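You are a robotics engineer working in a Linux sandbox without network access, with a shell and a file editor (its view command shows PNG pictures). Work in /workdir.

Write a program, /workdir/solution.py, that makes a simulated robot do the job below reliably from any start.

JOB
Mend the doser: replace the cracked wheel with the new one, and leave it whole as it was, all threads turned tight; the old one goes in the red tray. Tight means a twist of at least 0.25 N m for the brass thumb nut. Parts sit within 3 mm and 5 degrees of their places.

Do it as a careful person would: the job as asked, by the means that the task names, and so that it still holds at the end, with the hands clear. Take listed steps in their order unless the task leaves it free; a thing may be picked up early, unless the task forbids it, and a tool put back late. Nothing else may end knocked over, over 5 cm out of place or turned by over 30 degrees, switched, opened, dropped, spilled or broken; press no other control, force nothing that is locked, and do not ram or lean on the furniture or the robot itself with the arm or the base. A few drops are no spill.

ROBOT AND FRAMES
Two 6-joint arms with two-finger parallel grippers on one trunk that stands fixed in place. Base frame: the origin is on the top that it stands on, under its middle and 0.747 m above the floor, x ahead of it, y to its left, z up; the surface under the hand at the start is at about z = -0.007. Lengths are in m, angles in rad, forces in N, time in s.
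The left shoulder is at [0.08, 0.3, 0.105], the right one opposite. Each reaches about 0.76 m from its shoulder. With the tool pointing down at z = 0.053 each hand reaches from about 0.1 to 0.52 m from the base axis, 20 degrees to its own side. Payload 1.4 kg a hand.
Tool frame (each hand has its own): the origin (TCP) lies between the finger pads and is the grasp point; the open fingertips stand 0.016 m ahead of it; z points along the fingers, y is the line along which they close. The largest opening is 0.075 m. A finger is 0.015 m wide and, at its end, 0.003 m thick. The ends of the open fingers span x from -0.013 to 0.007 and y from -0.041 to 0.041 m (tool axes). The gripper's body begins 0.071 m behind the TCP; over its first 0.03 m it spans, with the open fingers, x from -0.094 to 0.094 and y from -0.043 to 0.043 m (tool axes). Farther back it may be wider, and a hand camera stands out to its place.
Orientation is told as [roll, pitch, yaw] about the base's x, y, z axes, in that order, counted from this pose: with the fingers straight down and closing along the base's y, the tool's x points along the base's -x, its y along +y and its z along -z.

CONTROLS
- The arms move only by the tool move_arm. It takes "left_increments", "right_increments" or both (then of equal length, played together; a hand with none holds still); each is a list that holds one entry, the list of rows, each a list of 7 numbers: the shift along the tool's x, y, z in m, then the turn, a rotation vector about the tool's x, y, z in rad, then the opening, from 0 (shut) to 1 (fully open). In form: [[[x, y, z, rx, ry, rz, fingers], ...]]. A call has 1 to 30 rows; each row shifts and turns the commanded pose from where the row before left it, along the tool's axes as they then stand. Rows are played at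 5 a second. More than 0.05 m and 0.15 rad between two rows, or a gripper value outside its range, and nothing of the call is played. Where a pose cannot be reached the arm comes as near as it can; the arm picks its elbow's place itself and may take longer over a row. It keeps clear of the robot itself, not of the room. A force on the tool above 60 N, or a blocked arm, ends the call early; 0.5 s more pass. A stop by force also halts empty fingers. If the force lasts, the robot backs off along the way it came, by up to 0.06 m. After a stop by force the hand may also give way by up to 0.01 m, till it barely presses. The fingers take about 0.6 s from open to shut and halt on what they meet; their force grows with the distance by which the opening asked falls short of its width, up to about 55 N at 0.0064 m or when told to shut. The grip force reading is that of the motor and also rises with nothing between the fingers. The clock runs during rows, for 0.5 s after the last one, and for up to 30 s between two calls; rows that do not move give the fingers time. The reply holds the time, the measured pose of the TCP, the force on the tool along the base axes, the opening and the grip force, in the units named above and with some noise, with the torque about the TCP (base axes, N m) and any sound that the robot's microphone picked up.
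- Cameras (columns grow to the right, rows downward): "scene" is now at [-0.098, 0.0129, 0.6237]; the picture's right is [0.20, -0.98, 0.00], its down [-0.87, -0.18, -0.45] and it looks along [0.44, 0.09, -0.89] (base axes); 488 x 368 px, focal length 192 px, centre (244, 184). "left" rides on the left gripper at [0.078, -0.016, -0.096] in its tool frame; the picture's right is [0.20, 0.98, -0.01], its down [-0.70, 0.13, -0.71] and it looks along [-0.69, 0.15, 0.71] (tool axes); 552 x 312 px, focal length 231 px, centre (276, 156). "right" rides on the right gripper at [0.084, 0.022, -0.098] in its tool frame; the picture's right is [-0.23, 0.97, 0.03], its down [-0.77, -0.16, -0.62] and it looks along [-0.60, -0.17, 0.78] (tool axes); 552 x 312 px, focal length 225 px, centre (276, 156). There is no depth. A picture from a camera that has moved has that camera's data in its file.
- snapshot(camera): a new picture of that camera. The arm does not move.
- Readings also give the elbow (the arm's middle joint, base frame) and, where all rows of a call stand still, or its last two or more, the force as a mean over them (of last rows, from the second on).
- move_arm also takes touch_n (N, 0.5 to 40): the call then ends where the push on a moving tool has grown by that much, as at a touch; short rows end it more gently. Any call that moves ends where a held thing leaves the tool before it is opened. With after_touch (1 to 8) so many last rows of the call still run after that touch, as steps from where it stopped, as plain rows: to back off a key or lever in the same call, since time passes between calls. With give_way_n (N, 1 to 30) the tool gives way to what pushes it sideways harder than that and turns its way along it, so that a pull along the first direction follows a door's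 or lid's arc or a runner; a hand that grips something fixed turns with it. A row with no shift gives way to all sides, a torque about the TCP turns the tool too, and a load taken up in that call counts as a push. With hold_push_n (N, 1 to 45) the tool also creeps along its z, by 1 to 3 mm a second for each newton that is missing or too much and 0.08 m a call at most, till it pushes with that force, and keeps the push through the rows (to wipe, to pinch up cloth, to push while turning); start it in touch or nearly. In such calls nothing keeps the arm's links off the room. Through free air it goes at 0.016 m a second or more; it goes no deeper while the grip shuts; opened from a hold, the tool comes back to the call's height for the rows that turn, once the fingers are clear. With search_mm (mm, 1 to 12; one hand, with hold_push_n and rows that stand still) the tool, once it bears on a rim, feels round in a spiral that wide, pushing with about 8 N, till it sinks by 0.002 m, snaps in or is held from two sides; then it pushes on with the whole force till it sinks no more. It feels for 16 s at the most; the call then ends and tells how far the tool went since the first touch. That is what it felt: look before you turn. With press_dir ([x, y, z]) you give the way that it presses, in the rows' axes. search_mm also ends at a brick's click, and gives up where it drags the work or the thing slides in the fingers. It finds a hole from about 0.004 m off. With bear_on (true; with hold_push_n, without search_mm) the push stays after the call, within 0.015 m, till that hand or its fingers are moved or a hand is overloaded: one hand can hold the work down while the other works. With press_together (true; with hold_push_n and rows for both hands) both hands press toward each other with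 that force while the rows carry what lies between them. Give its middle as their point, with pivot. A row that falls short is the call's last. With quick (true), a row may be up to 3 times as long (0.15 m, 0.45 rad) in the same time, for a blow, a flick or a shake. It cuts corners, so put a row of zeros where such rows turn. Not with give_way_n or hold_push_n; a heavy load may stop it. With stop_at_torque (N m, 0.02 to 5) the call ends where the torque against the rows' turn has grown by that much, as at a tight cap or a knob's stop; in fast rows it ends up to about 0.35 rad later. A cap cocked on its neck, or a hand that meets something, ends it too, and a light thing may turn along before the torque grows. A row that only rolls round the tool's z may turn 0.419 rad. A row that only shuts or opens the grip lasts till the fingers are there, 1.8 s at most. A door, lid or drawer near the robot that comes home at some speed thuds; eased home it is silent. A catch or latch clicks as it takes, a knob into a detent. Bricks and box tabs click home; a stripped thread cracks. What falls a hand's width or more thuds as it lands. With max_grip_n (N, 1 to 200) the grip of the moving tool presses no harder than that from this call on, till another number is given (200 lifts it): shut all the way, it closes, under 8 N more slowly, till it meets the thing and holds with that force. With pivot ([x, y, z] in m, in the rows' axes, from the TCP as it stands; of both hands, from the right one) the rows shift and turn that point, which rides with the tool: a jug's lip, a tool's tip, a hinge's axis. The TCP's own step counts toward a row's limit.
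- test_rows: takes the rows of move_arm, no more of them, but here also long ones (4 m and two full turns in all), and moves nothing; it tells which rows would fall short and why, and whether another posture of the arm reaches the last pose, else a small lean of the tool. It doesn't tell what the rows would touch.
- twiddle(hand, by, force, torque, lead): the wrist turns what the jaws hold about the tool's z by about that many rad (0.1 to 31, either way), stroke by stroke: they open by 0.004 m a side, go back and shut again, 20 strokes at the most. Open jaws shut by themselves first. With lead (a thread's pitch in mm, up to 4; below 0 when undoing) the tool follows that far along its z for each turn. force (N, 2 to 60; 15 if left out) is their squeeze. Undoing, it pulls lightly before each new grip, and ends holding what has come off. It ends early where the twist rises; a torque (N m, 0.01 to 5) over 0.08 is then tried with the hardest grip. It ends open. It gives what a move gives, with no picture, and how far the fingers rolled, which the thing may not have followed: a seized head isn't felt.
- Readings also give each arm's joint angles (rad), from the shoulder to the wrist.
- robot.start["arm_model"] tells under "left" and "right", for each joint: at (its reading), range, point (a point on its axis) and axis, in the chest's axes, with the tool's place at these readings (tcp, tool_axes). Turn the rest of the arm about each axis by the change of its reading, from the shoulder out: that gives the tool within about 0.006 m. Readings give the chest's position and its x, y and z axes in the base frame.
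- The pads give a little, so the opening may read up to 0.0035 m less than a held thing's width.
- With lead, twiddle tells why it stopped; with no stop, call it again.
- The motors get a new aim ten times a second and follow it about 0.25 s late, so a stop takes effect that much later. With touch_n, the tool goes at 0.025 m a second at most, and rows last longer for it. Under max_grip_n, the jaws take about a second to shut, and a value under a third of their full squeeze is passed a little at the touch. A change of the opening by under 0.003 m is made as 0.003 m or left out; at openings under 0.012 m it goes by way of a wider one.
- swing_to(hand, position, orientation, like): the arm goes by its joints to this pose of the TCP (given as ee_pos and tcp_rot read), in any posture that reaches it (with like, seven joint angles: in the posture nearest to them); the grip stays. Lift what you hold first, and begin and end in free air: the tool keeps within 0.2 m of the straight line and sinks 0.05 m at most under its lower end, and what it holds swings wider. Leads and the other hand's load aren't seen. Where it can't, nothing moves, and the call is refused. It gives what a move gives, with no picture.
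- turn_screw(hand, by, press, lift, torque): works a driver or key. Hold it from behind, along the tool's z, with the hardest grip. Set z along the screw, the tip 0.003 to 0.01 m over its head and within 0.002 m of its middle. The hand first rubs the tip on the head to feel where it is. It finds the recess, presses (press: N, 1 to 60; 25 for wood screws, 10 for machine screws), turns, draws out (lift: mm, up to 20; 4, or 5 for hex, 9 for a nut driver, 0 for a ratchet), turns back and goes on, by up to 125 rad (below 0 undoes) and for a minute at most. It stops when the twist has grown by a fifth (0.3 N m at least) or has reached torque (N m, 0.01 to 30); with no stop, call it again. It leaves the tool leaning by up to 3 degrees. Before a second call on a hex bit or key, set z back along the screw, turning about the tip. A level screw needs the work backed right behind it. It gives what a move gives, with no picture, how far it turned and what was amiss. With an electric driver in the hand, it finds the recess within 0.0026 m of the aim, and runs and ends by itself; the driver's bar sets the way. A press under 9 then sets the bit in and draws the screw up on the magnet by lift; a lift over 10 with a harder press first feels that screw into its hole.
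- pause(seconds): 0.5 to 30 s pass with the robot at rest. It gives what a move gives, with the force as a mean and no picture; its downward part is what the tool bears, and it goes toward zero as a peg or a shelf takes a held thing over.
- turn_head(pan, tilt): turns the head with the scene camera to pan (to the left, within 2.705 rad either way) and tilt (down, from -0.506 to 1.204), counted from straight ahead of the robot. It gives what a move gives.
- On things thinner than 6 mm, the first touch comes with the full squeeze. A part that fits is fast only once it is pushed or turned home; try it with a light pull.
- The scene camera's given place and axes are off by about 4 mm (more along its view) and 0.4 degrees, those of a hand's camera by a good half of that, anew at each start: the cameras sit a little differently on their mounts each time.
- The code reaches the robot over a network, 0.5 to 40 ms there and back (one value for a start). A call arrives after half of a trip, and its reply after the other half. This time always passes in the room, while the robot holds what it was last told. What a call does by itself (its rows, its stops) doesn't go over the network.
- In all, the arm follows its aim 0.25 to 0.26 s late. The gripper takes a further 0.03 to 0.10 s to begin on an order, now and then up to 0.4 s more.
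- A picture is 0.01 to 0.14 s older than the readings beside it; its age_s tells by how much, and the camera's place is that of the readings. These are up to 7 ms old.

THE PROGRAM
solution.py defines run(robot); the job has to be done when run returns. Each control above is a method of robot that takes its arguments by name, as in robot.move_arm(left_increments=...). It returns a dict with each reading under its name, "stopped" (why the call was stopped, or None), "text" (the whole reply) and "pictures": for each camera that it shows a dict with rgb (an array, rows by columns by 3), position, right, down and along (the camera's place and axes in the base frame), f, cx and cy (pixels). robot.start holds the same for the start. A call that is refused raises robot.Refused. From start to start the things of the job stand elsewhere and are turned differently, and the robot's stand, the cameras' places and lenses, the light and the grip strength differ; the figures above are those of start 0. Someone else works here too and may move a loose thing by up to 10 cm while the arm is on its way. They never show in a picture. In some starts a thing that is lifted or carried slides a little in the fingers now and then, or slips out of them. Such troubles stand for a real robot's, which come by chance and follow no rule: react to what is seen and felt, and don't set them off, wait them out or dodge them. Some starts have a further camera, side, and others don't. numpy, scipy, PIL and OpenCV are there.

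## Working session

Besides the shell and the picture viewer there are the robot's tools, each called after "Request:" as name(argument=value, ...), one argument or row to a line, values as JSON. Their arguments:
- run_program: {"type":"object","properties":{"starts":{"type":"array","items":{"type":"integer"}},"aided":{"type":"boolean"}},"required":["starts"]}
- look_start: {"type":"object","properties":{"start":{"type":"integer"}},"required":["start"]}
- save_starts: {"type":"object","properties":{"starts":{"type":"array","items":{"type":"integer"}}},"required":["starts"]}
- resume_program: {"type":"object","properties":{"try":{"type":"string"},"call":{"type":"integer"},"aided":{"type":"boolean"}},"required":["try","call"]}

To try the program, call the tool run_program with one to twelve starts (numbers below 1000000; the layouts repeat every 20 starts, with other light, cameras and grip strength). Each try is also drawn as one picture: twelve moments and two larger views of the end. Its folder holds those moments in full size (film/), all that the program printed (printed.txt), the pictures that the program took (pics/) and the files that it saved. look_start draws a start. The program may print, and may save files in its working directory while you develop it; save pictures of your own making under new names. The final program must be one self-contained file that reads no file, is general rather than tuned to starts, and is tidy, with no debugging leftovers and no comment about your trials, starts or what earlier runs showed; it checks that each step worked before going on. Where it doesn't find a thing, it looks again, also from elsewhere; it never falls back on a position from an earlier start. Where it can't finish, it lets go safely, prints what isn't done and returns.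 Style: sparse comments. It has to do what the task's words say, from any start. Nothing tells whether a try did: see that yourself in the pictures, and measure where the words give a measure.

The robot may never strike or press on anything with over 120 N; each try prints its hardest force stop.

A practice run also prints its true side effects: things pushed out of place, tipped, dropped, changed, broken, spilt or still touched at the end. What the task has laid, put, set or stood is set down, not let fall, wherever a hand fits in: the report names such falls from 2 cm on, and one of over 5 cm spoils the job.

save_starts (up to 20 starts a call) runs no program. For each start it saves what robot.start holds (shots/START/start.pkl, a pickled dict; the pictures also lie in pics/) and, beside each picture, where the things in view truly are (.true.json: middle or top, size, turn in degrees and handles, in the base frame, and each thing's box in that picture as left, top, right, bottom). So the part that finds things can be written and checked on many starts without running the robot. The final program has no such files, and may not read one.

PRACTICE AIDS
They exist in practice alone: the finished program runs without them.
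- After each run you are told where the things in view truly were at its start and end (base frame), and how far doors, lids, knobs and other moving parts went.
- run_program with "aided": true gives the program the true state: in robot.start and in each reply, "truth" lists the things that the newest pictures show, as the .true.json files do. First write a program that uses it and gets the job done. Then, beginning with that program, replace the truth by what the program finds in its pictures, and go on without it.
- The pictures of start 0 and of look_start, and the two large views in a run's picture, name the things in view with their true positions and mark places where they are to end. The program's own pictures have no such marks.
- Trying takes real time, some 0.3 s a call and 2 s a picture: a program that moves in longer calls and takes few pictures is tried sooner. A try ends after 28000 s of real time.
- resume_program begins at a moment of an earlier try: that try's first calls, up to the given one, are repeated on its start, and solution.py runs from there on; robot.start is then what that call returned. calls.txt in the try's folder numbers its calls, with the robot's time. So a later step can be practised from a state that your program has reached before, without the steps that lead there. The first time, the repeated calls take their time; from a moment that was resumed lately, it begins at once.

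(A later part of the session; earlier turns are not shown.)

View /workdir/pics/a.png

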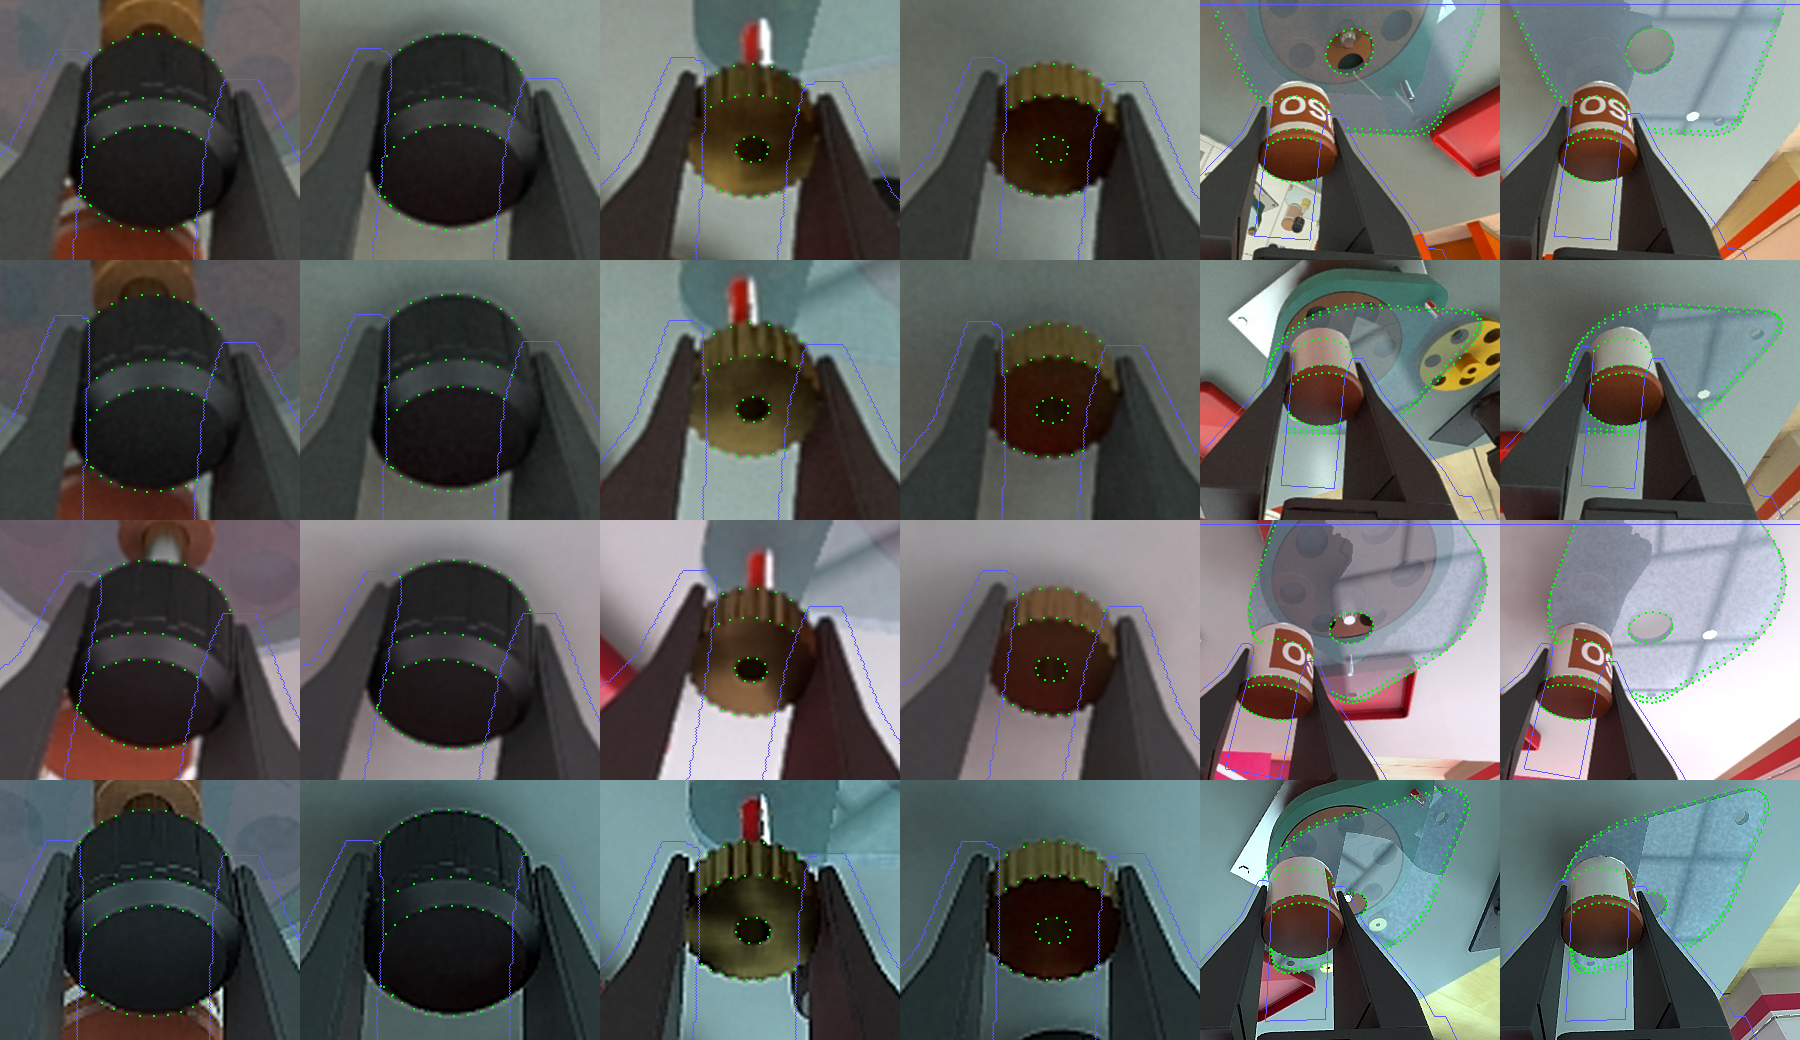

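```bash
cd /workdir && ls && wc -l src/*.py && cat src/a_base.py src/b_vision.py
```

```text
__pycache__
build.sh
data
dev
pics
runs
shots
solution.py
src
start0
summ.py
  156 src/a_base.py
  229 src/b_vision.py
   70 src/c_shapes.py
  203 src/d_arm.py
  229 src/e_scene.py
  116 src/f_plan.py
  364 src/g_job.py
 1367 total
"""Replaces the doser's cracked wheel, guided by the hand cameras."""
import copy
from collections import namedtuple

import cv2
import numpy as np
from scipy import ndimage
from scipy.linalg import block_diag
from scipy.spatial.transform import Rotation

MM = 1e-3
UP = np.array([0.0, 0.0, 1.0])
Record = namedtuple("Record", "arm q seen unit weight")


class Failed(Exception):
    """A step that could not be done."""


# ---------------------------------------------------------------- poses

def rot(v):
    angle = np.sqrt(v[0] ** 2 + v[1] ** 2 + v[2] ** 2)
    if angle < 1e-12:
        return np.eye(3)
    x, y, z = np.asarray(v) / angle
    k = np.array([[0, -z, y], [z, 0, -x], [-y, x, 0]])
    return np.eye(3) + np.sin(angle) * k + (1 - np.cos(angle)) * k @ k


def rotvec(R):
    v = np.array([R[2, 1] - R[1, 2], R[0, 2] - R[2, 0], R[1, 0] - R[0, 1]]) / 2
    sin, cos = np.linalg.norm(v), (np.trace(R) - 1) / 2
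    if cos < -0.9:
        return Rotation.from_matrix(R).as_rotvec()
    return v * (np.arctan2(sin, cos) / sin) if sin > 1e-9 else v


def pose(p=(0, 0, 0), turn=(0, 0, 0)):
    T = np.eye(4)
    T[:3, :3], T[:3, 3] = rot(turn), p
    return T


def inv(T):
    out = np.eye(4)
    out[:3, :3], out[:3, 3] = T[:3, :3].T, -T[:3, 3] @ T[:3, :3]
    return out


def apply(T, points):
    return np.asarray(points) @ T[:3, :3].T + T[:3, 3]


def nudged(T, shift=(0, 0, 0), turn=(0, 0, 0)):
    """T shifted, and turned about its own origin, both in the outer axes."""
    out = T.copy()
    out[:3, :3] = rot(turn) @ T[:3, :3]
    out[:3, 3] += shift
    return out


def raised(T, dz):
    return nudged(T, UP * dz)


def gap(A, B):
    """The shift and turn that nudge A onto B."""
    return np.r_[B[:3, 3] - A[:3, 3], rotvec(B[:3, :3] @ A[:3, :3].T)]


def between(A, B, share):
    d = gap(A, B) * share
    return nudged(A, d[:3], d[3:])


def heading(v):
    return np.arctan2(v[1], v[0])


def direction(angle):
    return np.array([np.cos(angle), np.sin(angle), 0.0])


def wrap(angle, period=2 * np.pi):
    return (angle + period / 2) % period - period / 2


def norm(v):
    return float(np.linalg.norm(v))


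def slant(T):
    return float(np.arccos(np.clip(T[2, 2], -1, 1)))


def tool_pose(p, yaw, pitch=0.0):
    """Fingers down, the camera looking along yaw; pitch swings the fingertips forward."""
    T = pose(p, UP * yaw) @ pose(turn=(0, -pitch, 0))
    return T @ np.diag([-1.0, 1, -1, 1])


def jacobian(f, x, step=1e-6):
    y = f(x)
    return y, np.stack([(f(x + step * e) - y) / step for e in np.eye(len(x))], axis=1)


class Chain:
    """Kinematics of one arm."""
    JOINTS = [0, 1, 3, 4, 5, 6]

    def __init__(self, start, side):
        model, chest = start["arm_model"][side], np.array(start["chest position"])
        self.at = np.array(model["at"])[self.JOINTS]
        self.low, self.high = np.array(model["range"])[self.JOINTS].T
        self.points = np.array(model["point"])[self.JOINTS] + chest
        axes = np.array(model["axis"])[self.JOINTS]
        self.axes = axes / np.linalg.norm(axes, axis=1, keepdims=True)
        turn = Rotation.from_matrix(np.array(model["tool_axes"]).T).as_rotvec()
        self.tool = pose(np.array(model["tcp"]) + chest, turn)
        self.base = self.points[0]
        self.cross = np.array([np.cross(np.eye(3), a) for a in self.axes])
        self.square = self.cross @ self.cross

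    def links(self, q):
        d = (q - self.at)[:, None, None]
        steps = np.tile(np.eye(4), (6, 1, 1))
        steps[:, :3, :3] += np.sin(d) * self.cross + (1 - np.cos(d)) * self.square
        steps[:, :3, 3] = self.points - (steps[:, :3, :3] @ self.points[:, :, None])[:, :, 0]
        for i in range(1, 6):
            steps[i] = steps[i - 1] @ steps[i]
        return steps

    def fk(self, q):
        return self.links(q)[5] @ self.tool

    def motion(self, q):
        """The tool's pose and its rate of change with each joint."""
        links = self.links(q)
        T = links[5] @ self.tool
        axes = (links[:, :3, :3] @ self.axes[:, :, None])[:, :, 0]
        points = (links[:, :3, :3] @ self.points[:, :, None])[:, :, 0] + links[:, :3, 3]
        return T, np.vstack([np.cross(axes, T[:3, 3] - points).T, axes.T])

    def ik(self, T, q):
        for _ in range(25):
            now, J = self.motion(q)
            error = gap(now, T)
            if np.abs(error).max() < 1e-5:
                return q
            step = np.linalg.solve(J.T @ J + 1e-6 * np.eye(6), J.T @ error)
            q = q + step * min(1.0, 0.6 / np.abs(step).max())
        return None

    def margin(self, q):
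        return -1.0 if q is None else float(np.minimum(q - self.low, self.high - q).min())


# ---------------------------------------------------------------- shapes and pictures

def circle(x, y, z, radius, count, arc=(0, 2 * np.pi)):
    a = arc[0] + (np.arange(count) + 0.5) * (arc[1] - arc[0]) / count
    cos, sin = np.cos(a), np.sin(a)
    return np.c_[x + radius * cos, y + radius * sin, 0 * a + z, -sin, cos, 0 * a]


def polyline(corners, counts):
    corners, marks = np.array(corners, float), []
    for a, b, count in zip(corners, corners[1:], counts):
        along = (np.arange(count)[:, None] + 0.5) / count
        marks.append(np.c_[a + along * (b - a), np.tile((b - a) / norm(b - a), (count, 1))])
    return np.vstack(marks)


class Shape:
    """What a picture shows of a rigid thing, in mm.

    marks are points on sharp edges with their tangents. drums and blocks are upright
    cylinders (x, y, radius, bottom, top) that hide things. Drums also show their sides;
    blocks do not hide what lies within them.
    """

    def __init__(self, marks=(), drums=(), blocks=()):
        self.marks = np.vstack([np.zeros((0, 6)), *marks])
        self.drums = np.array(drums, float).reshape(-1, 5)
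        self.blocks = np.array(blocks, float).reshape(-1, 5)
        self.solids = np.vstack([self.drums, self.blocks])

    def __add__(self, other):
        return Shape([self.marks, other.marks], [*self.drums, *other.drums], [*self.blocks, *other.blocks])

    def __mul__(self, scale):
        return Shape([self.marks * np.repeat([scale, 1], 3)], self.drums * scale, self.blocks * scale)

    def at(self, x, y, z):
        shift = [x, y, 0, z, z]
        return Shape([self.marks + [x, y, z, 0, 0, 0]], self.drums + shift, self.blocks + shift)

    def outline(self, eye):
        marks = [self.marks]
        for x, y, radius, bottom, top in self.drums:
            toward = eye[:2] - [x, y]
            for turn in np.array([-1, 1]) * np.arccos(min(radius / norm(toward), 1)):
                u, v = [x, y] + radius * direction(heading(toward) + turn)[:2]
                marks.append(polyline([(u, v, bottom), (u, v, top)], [5]))
        marks = np.vstack(marks)
        return marks[:, :3], marks[:, 3:]

    def hides(self, points, eye):
        rays, skin = eye - points, 0.2 * MM
        x, y, radius, bottom, top = self.solids.T[:, :, None]
        rise = np.maximum(rays[:, 2], 1e-6)
        enter = np.clip((bottom + skin - points[:, 2]) / rise, 0, 1)
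        leave = np.clip((top - skin - points[:, 2]) / rise, 0, 1)
        dx, dy = points[:, 0] - x, points[:, 1] - y
        nearest = -(dx * rays[:, 0] + dy * rays[:, 1]) / (rays[:, 0] ** 2 + rays[:, 1] ** 2 + 1e-12)
        t = np.clip(nearest, enter, leave)
        inside = np.hypot(dx + t * rays[:, 0], dy + t * rays[:, 1]) < radius - skin
        within = (np.hypot(dx, dy) < radius - skin) & (enter == 0)
        within[:len(self.drums)] = False
        return (inside & ~within & (leave > enter)).any(axis=0)


class View:
    """One picture with the pose T of its camera."""
    BINS = 12

    def __init__(self, picture, T):
        self.rgb, self.T = np.asarray(picture["rgb"], np.uint8), T
        self.f, self.centre = picture["f"], np.array([picture["cx"], picture["cy"]]) - 0.5
        self.image = cv2.GaussianBlur(self.rgb.astype(np.float32), (0, 0), 0.7)
        self.height, self.width = self.rgb.shape[:2]
        self.free = np.ones((self.height, self.width), bool)
        self.grain = float(np.median(np.linalg.norm(np.diff(self.image[::4], axis=1), axis=2)))
        self.maps = None

    def project(self, points):
        local = apply(inv(self.T), points)
        return local[..., :2] / np.maximum(local[..., 2:], 1e-4) * self.f + self.centre

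    def on_level(self, uv, z):
        uv = np.asarray(uv, float)
        rays = np.concatenate([(uv - self.centre) / self.f, np.ones_like(uv[..., :1])], -1) @ self.T[:3, :3].T
        return self.T[:3, 3] + rays * (z - self.T[2, 3]) / np.minimum(rays[..., 2:], -1e-3)

    def pixels(self, uv):
        return (np.clip(uv[..., 1] + 0.5, 0, self.height - 1).astype(int),
                np.clip(uv[..., 0] + 0.5, 0, self.width - 1).astype(int))

    def shows(self, points):
        return self.free[self.pixels(self.project(points))]

    def blank_out(self, hulls):
        """Marks the border and these convex bodies as not to be looked at."""
        mask = np.zeros((self.height, self.width), np.uint8)
        for corners in hulls:
            uv = np.clip(self.project(corners), -5000, 5000).round().astype(np.int32)
            cv2.fillConvexPoly(mask, cv2.convexHull(uv), 1)
        mask[[0, -1]] = mask[:, [0, -1]] = 1
        self.free, self.maps = cv2.dilate(mask, np.ones((7, 7), np.uint8)) == 0, None

    def normals(self, points, tangents):
        uv = self.project(points)
        along = self.project(points + 1e-4 * tangents) - uv
        along /= np.linalg.norm(along, axis=-1, keepdims=True) + 1e-12
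        return uv, along[..., ::-1] * [1, -1]

    def edges_near(self, uv, normals, reach):
        """How far along its normal each point's best edge lies, and how much it counts."""
        steps = np.arange(-reach - 1, reach + 1.01, 0.5)
        profile = 0
        for aside in (-1, 0, 1):
            middle = uv + aside * normals[:, ::-1] * [1, -1]
            line = (middle[:, None] + normals[:, None] * steps[:, None]).astype(np.float32)
            profile = profile + cv2.remap(self.image, line, None, cv2.INTER_CUBIC, borderMode=cv2.BORDER_REPLICATE)
        slope = np.linalg.norm(profile[:, 2:] - profile[:, :-2], axis=2) / 3
        before, here, after, steps = slope[:, :-2], slope[:, 1:-1], slope[:, 2:], steps[2:-2]
        floor = 1.2 + 1.5 * self.grain
        peaks = (here >= after) & (here > before) & (here > floor)
        worth = peaks * np.sqrt(np.minimum(here, 40)) * np.exp(-0.5 * (steps / reach) ** 2)
        best = np.arange(len(uv)), worth.argmax(axis=1)
        bend = np.minimum(before[best] - 2 * here[best] + after[best], -1e-6)
        offsets = steps[best[1]] + np.clip(0.25 * (before[best] - after[best]) / bend, -0.5, 0.5)
        return offsets, peaks[best] * np.clip(here[best] / floor / 2 - 0.4, 0, 1)

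    def edginess(self, uv, normals):
        """How well the picture's edges, widened a little, agree with these."""
        if self.maps is None:
            dy, dx = np.gradient(self.image, axis=(0, 1))
            xx, yy, xy = (dx * dx).sum(2), (dy * dy).sum(2), (dx * dy).sum(2)
            angle = np.arctan2(2 * xy, xx - yy) / 2
            strength = np.sqrt(xx + yy)
            ridge = (strength / (cv2.dilate(strength, np.ones((3, 3))) + 1e-6)) ** 2
            strength = np.clip((strength - 1.5 * self.grain - 1) / 8, 0, 1) * ridge * self.free
            maps = []
            for k in range(self.BINS):
                m = (strength * np.cos(angle - k * np.pi / self.BINS) ** 12).astype(np.float32)
                m = cv2.GaussianBlur(cv2.dilate(m, np.ones((3, 3))), (0, 0), 1.0)
                maps.append((m - cv2.blur(m, (25, 25)) - 0.1) * self.free)
            self.maps = np.array(maps, np.float32)
        bins = np.round(np.arctan2(normals[..., 1], normals[..., 0]) / np.pi * self.BINS).astype(int)
        return self.maps[(bins % self.BINS, *self.pixels(uv))]

    def visible(self, shape, T, others=(), whole=False):
        eye = apply(inv(T), self.T[:3, 3])
        points, tangents = shape.outline(eye)
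        seen = ~shape.hides(points, eye)
        points, tangents = apply(T, points), tangents @ T[:3, :3].T
        for other, where in others:
            seen &= ~other.hides(apply(inv(where), points), apply(inv(where), self.T[:3, 3]))
        seen &= whole | self.shows(points)
        return points[seen], tangents[seen]

    def rates(self, points, normals, origin):
        """Pixels along the normals for a unit nudge of a body about its origin."""
        local = apply(inv(self.T), points)
        depth = local[:, 2:]
        push = np.c_[normals, -(normals * local[:, :2] / depth).sum(axis=1)] * self.f / depth @ self.T[:3, :3].T
        return np.c_[push, np.cross(points - origin, push)]


class Sighting:
    """A shape's pose T fitted to the edges of one picture.

    The columns of spread are nudges of guess, each as large as its expected error.
    """
    NOISE = 1.0

    def __init__(self, view, shape, guess, spread, others=(), x=None, reaches=(4, 3, 3, 2, 2, 2)):
        self.view, self.T, self.count, self.support, self.score = view, guess, 0, 0.0, -np.inf
        x = np.zeros(spread.shape[1]) if x is None else x
        for reach in reaches:
            self.T = nudged(guess, *np.split(spread @ x, 2))
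            points, tangents = view.visible(shape, self.T, others)
            if len(points) < 8:
                return
            uv, normals = view.normals(points, tangents)
            offsets, found = view.edges_near(uv, normals, reach)
            rates = view.rates(points, normals, self.T[:3, 3])
            J, step, misses = rates @ spread, 0 * x, offsets
            for width in (reach / 2, reach / 3, reach / 4):
                weights = found / (1 + (misses / width) ** 2) / self.NOISE ** 2
                step = np.linalg.solve(J.T * weights @ J + np.eye(len(x)), J.T * weights @ offsets - x)
                misses = offsets - J @ step
            x = x + step
        self.T = nudged(guess, *np.split(spread @ x, 2))
        self.information = rates.T * weights @ rates
        self.count, self.surprise = len(points), norm(x)
        self.support = float(np.mean(found * np.exp(-(misses / 0.8) ** 2)))
        self.score = (self.support - 0.25) * self.count - 0.5 * self.surprise ** 2


def scan(view, shape, guess, spread, others, count, budget):
    """The best few cells, with their scores, of a grid over the likely poses around guess."""
    points, tangents = view.visible(shape, guess, others, whole=True)
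    skip = 1 + len(points) // 140
    points, tangents = points[::skip], tangents[::skip]
    normals = view.normals(points, tangents)[1]
    J = (view.rates(points, normals, guess[:3, 3]) @ spread)[view.shows(points)]
    if len(J) < 8:
        return []
    sizes, axes = np.linalg.svd(J / np.sqrt(len(J)), full_matrices=False)[1:]
    pitch = 1.6
    while np.prod(2 * np.floor(3 * sizes / pitch - 0.5).clip(0) + 1) > budget:
        pitch *= 1.1
    ranges = [np.arange(-n, n + 1) for n in np.floor(3 * sizes / pitch - 0.5).clip(0)]
    cells = np.stack(np.meshgrid(*ranges), -1).reshape(-1, len(sizes))
    xs = cells * pitch / np.maximum(sizes, 1e-6) @ axes
    likely = (xs ** 2).sum(axis=1) < 12
    cells, xs, scores = cells[likely], xs[likely], []
    for nudges in np.array_split(xs @ spread.T, 1 + len(xs) // 500):
        turns = Rotation.from_rotvec(nudges[:, 3:]).as_matrix().transpose(0, 2, 1)
        moved = (points - guess[:3, 3]) @ turns + (guess[:3, 3] + nudges[:, :3])[:, None]
        scores.append(view.edginess(view.project(moved), normals).sum(axis=1))
    scores, best = np.concatenate(scores) * skip - 0.5 * (xs ** 2).sum(axis=1), []
    while len(best) < count and scores.max() > -np.inf:
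        k = scores.argmax()
        best.append((scores[k], xs[k]))
        scores[np.abs(cells - cells[k]).max(axis=1) <= 1] = -np.inf
    return best


def locate(view, shape, guess, spread, others=()):
    starts = [None] + [x for _, x in scan(view, shape, guess, spread, others, 3, 20000) if x.any()]
    return max((Sighting(view, shape, guess, spread, others, x) for x in starts), key=lambda fit: fit.score)
```

```bash
cd /workdir && cat src/c_shapes.py src/d_arm.py
```

```text
FINGER_BACK = [(6.9, 2.7, 16.1), (7.6, 7.5, -12.4), (6.6, 24.5, -51.4), (6.6, 25.4, -61)]
FINGER_FACE = [(5.7, 0.3, 16.8), (-6.7, -0.3, 12.7), (-55, 2.5, -42)]
FINGER_ROOT = [(7, 0, -64), (7, 26, -64), (-76, 0, -66), (-76, 26, -66)]
PALM = [(x, y, z) for x in (-94, 9) for y in (-48, 48) for z in (-62, -104)]
TIP, WIDEST = 16 * MM, 75 * MM


def finger_shape(width, eye):
    """The fingers' outline in the tool's axes."""
    marks = []
    for side in (-1, 1):
        lines = [polyline(FINGER_BACK, [10, 14, 4]), polyline([(6, 0.9, 16.6), (6.6, 2.1, 16.3)], [3])]
        if width / 2 - side * eye[1] > 3 * MM:
            lines.append(polyline(FINGER_FACE, [3, 16]))
        marks.append((np.vstack(lines) + [0, width / 2 / MM, 0, 0, 0, 0]) * [1, side, 1, 1, side, 1])
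    return Shape(marks) * MM


def hand_hulls(width):
    """The gripper as convex bodies in the tool's axes."""
    knee = [FINGER_BACK[1], (7.6, 0, -12.4), (-29, 0, -12.4), (-29, 7.5, -12.4)]
    pieces = [FINGER_BACK[:1] + FINGER_FACE[:2] + knee, knee + FINGER_BACK[2:] + FINGER_ROOT]
    fingers = [(np.array(p) * MM + [0, width / 2, 0]) * [1, side, 1] for p in pieces for side in (-1, 1)]
    return fingers + [np.array(PALM) * MM]


def diamond(z, middle, end, reach):
    """The outline round a middle circle and two end circles at y = +-reach."""
    a = np.arcsin((middle - end) / reach)
    flank = polyline([middle * direction(a) + [0, 0, z], end * direction(a) + [0, reach, z]], [11])
    half = np.vstack([circle(0, 0, z, middle, 16, (-a, a)), circle(0, reach, z, end, 7, (a, np.pi - a)),
                      flank, flank * [-1, 1, 1, -1, 1, 1]])
    return np.vstack([half, half * [-1, -1, 1, -1, -1, 1]])


def rounded_box(z, x, y, corner):
    x, y = x - corner, y - corner
    quarter = np.vstack([polyline([(x + corner, 0, z), (x + corner, y, z)], [7]),
                         circle(x, y, z, corner, 2, (0, np.pi / 2)),
                         polyline([(x, y + corner, z), (0, y + corner, z)], [7])])
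    return np.vstack([quarter * [a, b, 1, a, b, 1] for a in (-1, 1) for b in (-1, 1)])


STUD_Y, STUD_TOP, SPINDLE_TOP, HOPPER_X = 74, 88, 101.2, 39.8
STUD = Shape([circle(0, 0, STUD_TOP, 1.6, 4)], [(0, 0, 3, 71, 85)])
SPINDLE = Shape([circle(0, 0, SPINDLE_TOP, 2.8, 8)], blocks=[(0, 0, 4, 54, 99)])
HOUSING = Shape(
    [polyline([(x, y * 92.3, 4.3) for x, y in ((-55.2, -1), (-55.2, 1), (64.8, 1), (64.8, -1), (-55.2, -1))],
              [28, 18, 28, 18]),
     diamond(42.6, 59, 13.7, STUD_Y), diamond(65.7, 59, 13.7, STUD_Y), circle(0, 0, 65.5, 51.2, 60),
     circle(-37, 0, 54, 9.6, 14)],
    blocks=[(0, STUD_Y * k, 59 - 45.3 * abs(k), 42.6, 65.5) for k in np.linspace(-1, 1, 9)]
    + [(0, y, 10, 4, 43) for y in (-62, 62)])
WHEEL = Shape(
    [circle(0, 0, 11, 50, 56), circle(0, 0, 0, 50, 40), circle(0, 0, 30.6, 11.15, 22), circle(0, 0, 30.6, 4.7, 12)]
    + [circle(*(37 * direction(k * np.pi / 3))[:2], 11, 9.5, 14) for k in range(6)],
    [(0, 0, 11.15, 11, 30.6), (0, 0, 50, 0, 11)])
COVER = Shape(
    [diamond(4.5, 58.9, 13.7, STUD_Y), diamond(0, 58.9, 13.7, STUD_Y), circle(0, 0, 4.5, 11.8, 20),
     circle(HOPPER_X, 0, 51.9, 18.4, 40), circle(HOPPER_X, 0, 47.85, 19.45, 30), circle(HOPPER_X, 0, 24.8, 18.8, 30)],
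    [(HOPPER_X, 0, 18.8, 24.8, 47.85)], [(HOPPER_X, 0, 18.4, 47.85, 51.9)])
NUT = Shape([circle(0, 0, 14.6, 11.75, 32), circle(0, 0, 5.45, 11.85, 22), circle(0, 0, 14.6, 2.9, 10)],
            [(0, 0, 11.85, 5.45, 14.6)])
KNOB = Shape([circle(0, 0, 23.2, 12.25, 32), circle(0, 0, 19.35, 14.75, 32), circle(0, 0, 0.1, 14.75, 32)],
             [(0, 0, 15.1, 1, 18.4)], [(0, 0, 12.25, 18.4, 23.2), (0, 0, 13.4, 18.4, 21.3)])
TRAY = Shape([rounded_box(24, 79.7, 74.7, 12), rounded_box(0.5, 77, 72, 10)],
             blocks=[(x, y, 55, 0, 25) for x in (-22, 22) for y in (-17, 17)]
             + [(x, y, 22, 0, 25) for x in (-56, 56) for y in (-51, 51)])


# ---------------------------------------------------------------- arms

def shifted(twists, start, end):
    """Twists about the point start, told about the point end."""
    return np.vstack([twists[:3] + np.cross(twists[3:].T, end - start).T, twists[3:]])


def eased(count):
    t = np.arange(1, count + 1) / count
    return t * t * (3 - 2 * t)


class Arm:
    """One arm with its camera, and a model of how far the hand is from its readings.

    errors: six joint offsets, three sags, the foot's shift and tilt, the hand's shift and turn.
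    """
    BAND = np.array([7, 11, 11, 8, 8, 8]) * MM
    PLAY = np.array([1.8, 0.5, 0, 1.1, 1.4, 0.7]) * MM
    USUAL = np.array([3, 4, -3, 0, 0, 0, -15, 0, 0, 1.5, 0, -3, 0, -15, -0.9, 0, -0.3, 0, 0, 0]) * MM
    SPREAD = np.diag([10, 12, 12, 55, 35, 45, 25, 25, 25, 3, 3, 3, 5, 7, 0.7, 0.6, 0.7, 3, 3, 3]) * MM
    SPREAD[[9, 11], 3] = np.array([0.21, -0.07]) * SPREAD[3, 3]

    def __init__(self, robot, side):
        self.robot, self.side, self.chain = robot, side, Chain(robot.start, side)
        self.errors, self.band, self.trim, self.q = self.USUAL, self.BAND, np.zeros(6), self.chain.at
        self.read(robot.start, np.zeros(6))
        self.opening, self.command, self.stopped = self.width, self.q, None
        picture = robot.start["pictures"].get(side) or robot.snapshot(camera=side)["pictures"][side]
        axes = np.array([picture["right"], picture["down"], picture["along"]]).T
        self.mount = inv(self.told) @ pose(picture["position"], Rotation.from_matrix(axes).as_rotvec())
        self.first_view = HandView(picture, self)

    def read(self, reply, ways):
        def get(name):
            return np.array(reply[f"{self.side}_{name}"], float)

        turn = Rotation.from_euler("xyz", get("tcp_rot")).as_rotvec()
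        self.told = pose(get("ee_pos"), turn) @ np.diag([-1.0, 1, -1, 1])
        coarse = get("joint angles")[Chain.JOINTS]
        motors = self.chain.ik(self.told, coarse)
        motors = coarse if motors is None else motors
        self.q = np.clip(self.q - 10 * ways, motors - self.PLAY, motors + self.PLAY)
        self.width, self.force, self.torque = float(get("gripper_width")), get("force"), get("wrist_torque")

    def frames(self):
        e = self.errors
        return pose(e[9:12], [e[12], e[13], 0]), pose(e[14:17], e[17:])

    def bend(self, q):
        return self.errors[:6] + np.r_[0, self.errors[6:9] * self.chain.motion(q)[1][2, 1:4], 0, 0]

    def hand(self, q=None):
        q = self.q if q is None else q
        foot, tool = self.frames()
        return foot @ self.chain.fk(q + self.bend(q)) @ tool

    def hand_rates(self, q):
        """How the hand's pose changes with each of the errors."""
        T, J = self.chain.motion(q + self.errors[:6])
        foot = shifted(np.eye(6), np.zeros(3), T[:3, 3])[:, :5]
        return np.c_[J, J[:, 1:4] * J[2, 1:4], foot, np.kron(np.eye(2), T[:3, :3])]

    def bearing(self, p):
        return heading(p[:2] - self.chain.base[:2])

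    def joints(self, T, seed=None):
        """The joint angles that bring the hand to T, or None."""
        if seed is None:
            bearing = self.bearing(T[:3, 3])
            seed = np.array([bearing, 0.2, 1.4, 1.4, np.pi / 2, wrap(heading(-T[:3, 0]) - bearing)])
            seed[[0, 5]] *= np.sign(self.chain.axes[[0, 5], 2])
        foot, tool = self.frames()
        q = self.chain.ik(inv(foot) @ T @ inv(tool), seed)
        if q is not None:
            q = q - self.bend(q - self.errors[:6])
        return q if self.chain.margin(q) > 0.025 else None

    def reach(self, T, seed=None):
        """Joint angles for T, with the hand leaning outward as far as it has to."""
        axis = np.cross(direction(self.bearing(T[:3, 3])), UP)
        for lean in np.arange(0, 1.1, 0.04):
            q = self.joints(nudged(T, turn=axis * lean), seed)
            if self.chain.margin(q) > 0.04:
                return q
        raise Failed(f"the {self.side} arm cannot reach {T[:3, 3].round(2)}")

    def play(self, path, openings=None, free=True, **options):
        """Follows joint angles, each joint's command leading by what its friction holds back."""
        openings = np.broadcast_to(self.opening if openings is None else openings, len(path))
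        q, ways, rows, T = self.q, np.zeros(6), [], self.chain.fk(self.command)
        for goal, opening in zip(path, openings):
            moves = (np.abs(goal - q) > 0.9 * MM) | (ways * (goal - q) > 0)
            ways, q = np.where(moves, np.sign(goal - q), ways), np.where(moves, goal, q)
            command = q + ways * self.band + self.trim
            step = inv(T) @ self.chain.fk(command)
            T = T @ step
            rows.append([*step[:3, 3], *rotvec(step[:3, :3]), np.clip(opening / WIDEST, 0, 1)])
        for batch in np.array_split(np.round(rows, 7), 1 + (len(rows) - 1) // 30):
            if (np.linalg.norm(batch[:, :6].reshape(-1, 2, 3), axis=2) > [0.049, 0.148]).any():
                options["quick"] = True
            reply = self.robot.move_arm(**{f"{self.side}_increments": [batch.tolist()]}, **options)
            self.stopped = reply["stopped"] or ("out of reach" if "out of reach" in reply["text"] else None)
            if self.stopped:
                break
        self.read(reply, ways)
        self.opening, self.command = openings[-1], self.q if self.stopped else command
        if free and self.stopped:
            raise Failed(f"the {self.side} arm was stopped: {self.stopped}")
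        if free:
            miss = np.clip(q - self.q, -0.012, 0.012) * np.abs(ways)
            self.trim += 0.4 * miss
            self.band = np.clip(self.band + 0.25 * miss * ways, 0.3 * self.BAND, 2 * self.BAND)
        return reply

    def swing(self, *goals, opening=None):
        """Moves through joint angles, easing in and out."""
        knots = np.array([self.q, *goals])
        steps = [max(norm(gap(self.hand(a), self.hand(b))[:3]) / 0.035, np.abs(a - b)[[0, 4, 5]].sum() / 0.24,
                     np.abs(a - b).max() / 0.2, 1e-3) for a, b in zip(knots, knots[1:])]
        ends = np.cumsum([0, *steps])
        times = eased(int(ends[-1]) + 2) * ends[-1]
        self.play(np.array([np.interp(times, ends, angles) for angles in knots.T]).T, opening)

    def follow(self, poses, openings=None, **options):
        path = [self.q]
        for T in poses:
            q = self.joints(T, path[-1])
            path.append(self.reach(T, path[-1]) if q is None else q)
        return self.play(path[1:], openings, **options)

    def line(self, goal, pace=10 * MM, opening=None, **options):
        start = self.hand()
        d = gap(start, goal)
        count = int(max(norm(d[:3]) / pace, norm(d[3:]) / 0.09)) + 1
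        return self.follow([between(start, goal, share) for share in eased(count)], opening, **options)

    def grip(self, opening, **options):
        return self.play([self.q, self.q], [self.opening, opening], free=False, **options)

    def twist(self):
        self.read(self.robot.pause(seconds=0.5), np.zeros(6))
        return self.torque[2]

    def body(self, width):
        """Points all over the hand and its camera, in the tool's axes."""
        camera = apply(self.mount, [(x, y, z) for x in (-0.026, 0.026) for y in (-0.026, 0.026) for z in (-0.034, 0.004)])
        shares = np.linspace(0, 1, 7)[:, None, None, None]
        points = np.vstack([(hull * shares + hull[:, None] * (1 - shares)).reshape(-1, 3)
                            for hull in hand_hulls(width) + [camera]])
        cells = points // np.where(points[:, 2:] > -0.02, 4 * MM, 12 * MM)
        return points[np.unique(np.c_[cells, points[:, 2] > -0.02], axis=0, return_index=True)[1]]

    def look(self):
        picture = self.robot.snapshot(camera=self.side)["pictures"][self.side]
        return HandView(picture, self)

    def preview(self, width):
        """A view for trying out what the camera would see with this opening."""
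        view = copy.copy(self.first_view)
        view.width_read = width
        view.place()
        return view

    def find_mount(self, views):
        """Places the camera on its bracket by where the fingers appear."""
        shifts = np.stack(np.meshgrid(*[np.arange(-9, 10) * MM] * 3), -1).reshape(-1, 3)
        nominal, scores, outlines = self.mount, 0, []
        for view in views:
            view.T = nominal
            view.blank_out([])
            outlines.append(finger_shape(view.width_read, nominal[:3, 3]).outline(nominal[:3, 3]))
            uv = view.project(outlines[-1][0] - shifts[:, None])
            scores = scores + view.edginess(uv, view.normals(*outlines[-1])[1]).sum(axis=1)
        prior = np.diag(np.repeat([2.5 * MM, 0.003], 3) ** -2.0)
        x = np.r_[shifts[scores.argmax()], 0, 0, 0]
        for reach in (6, 4, 3, 2, 2, 2):
            H, b = prior.copy(), -prior @ x
            for view, (points, tangents) in zip(views, outlines):
                view.T = nudged(nominal, x[:3], x[3:])
                uv, normals = view.normals(points, tangents)
                offsets, found = view.edges_near(uv, normals, reach)
                weights = found * view.shows(points) / (1 + (5 * offsets / reach) ** 2)
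                J = -view.rates(points, normals, view.T[:3, 3])
                H, b = H + J.T * weights @ J, b + J.T * weights @ offsets
            x = x + np.linalg.solve(H, b)
        self.mount = nudged(nominal, x[:3], x[3:])
        for view in views:
            view.place()


class HandView(View):
    def __init__(self, picture, arm):
        super().__init__(picture, None)
        self.arm, self.q, self.width_read = arm, arm.q, arm.width
        self.place()

    def place(self):
        self.hand = self.arm.hand(self.q)
        self.T = self.hand @ self.arm.mount
        self.blank_out([apply(self.hand, hull) for hull in hand_hulls(self.width_read)])
```

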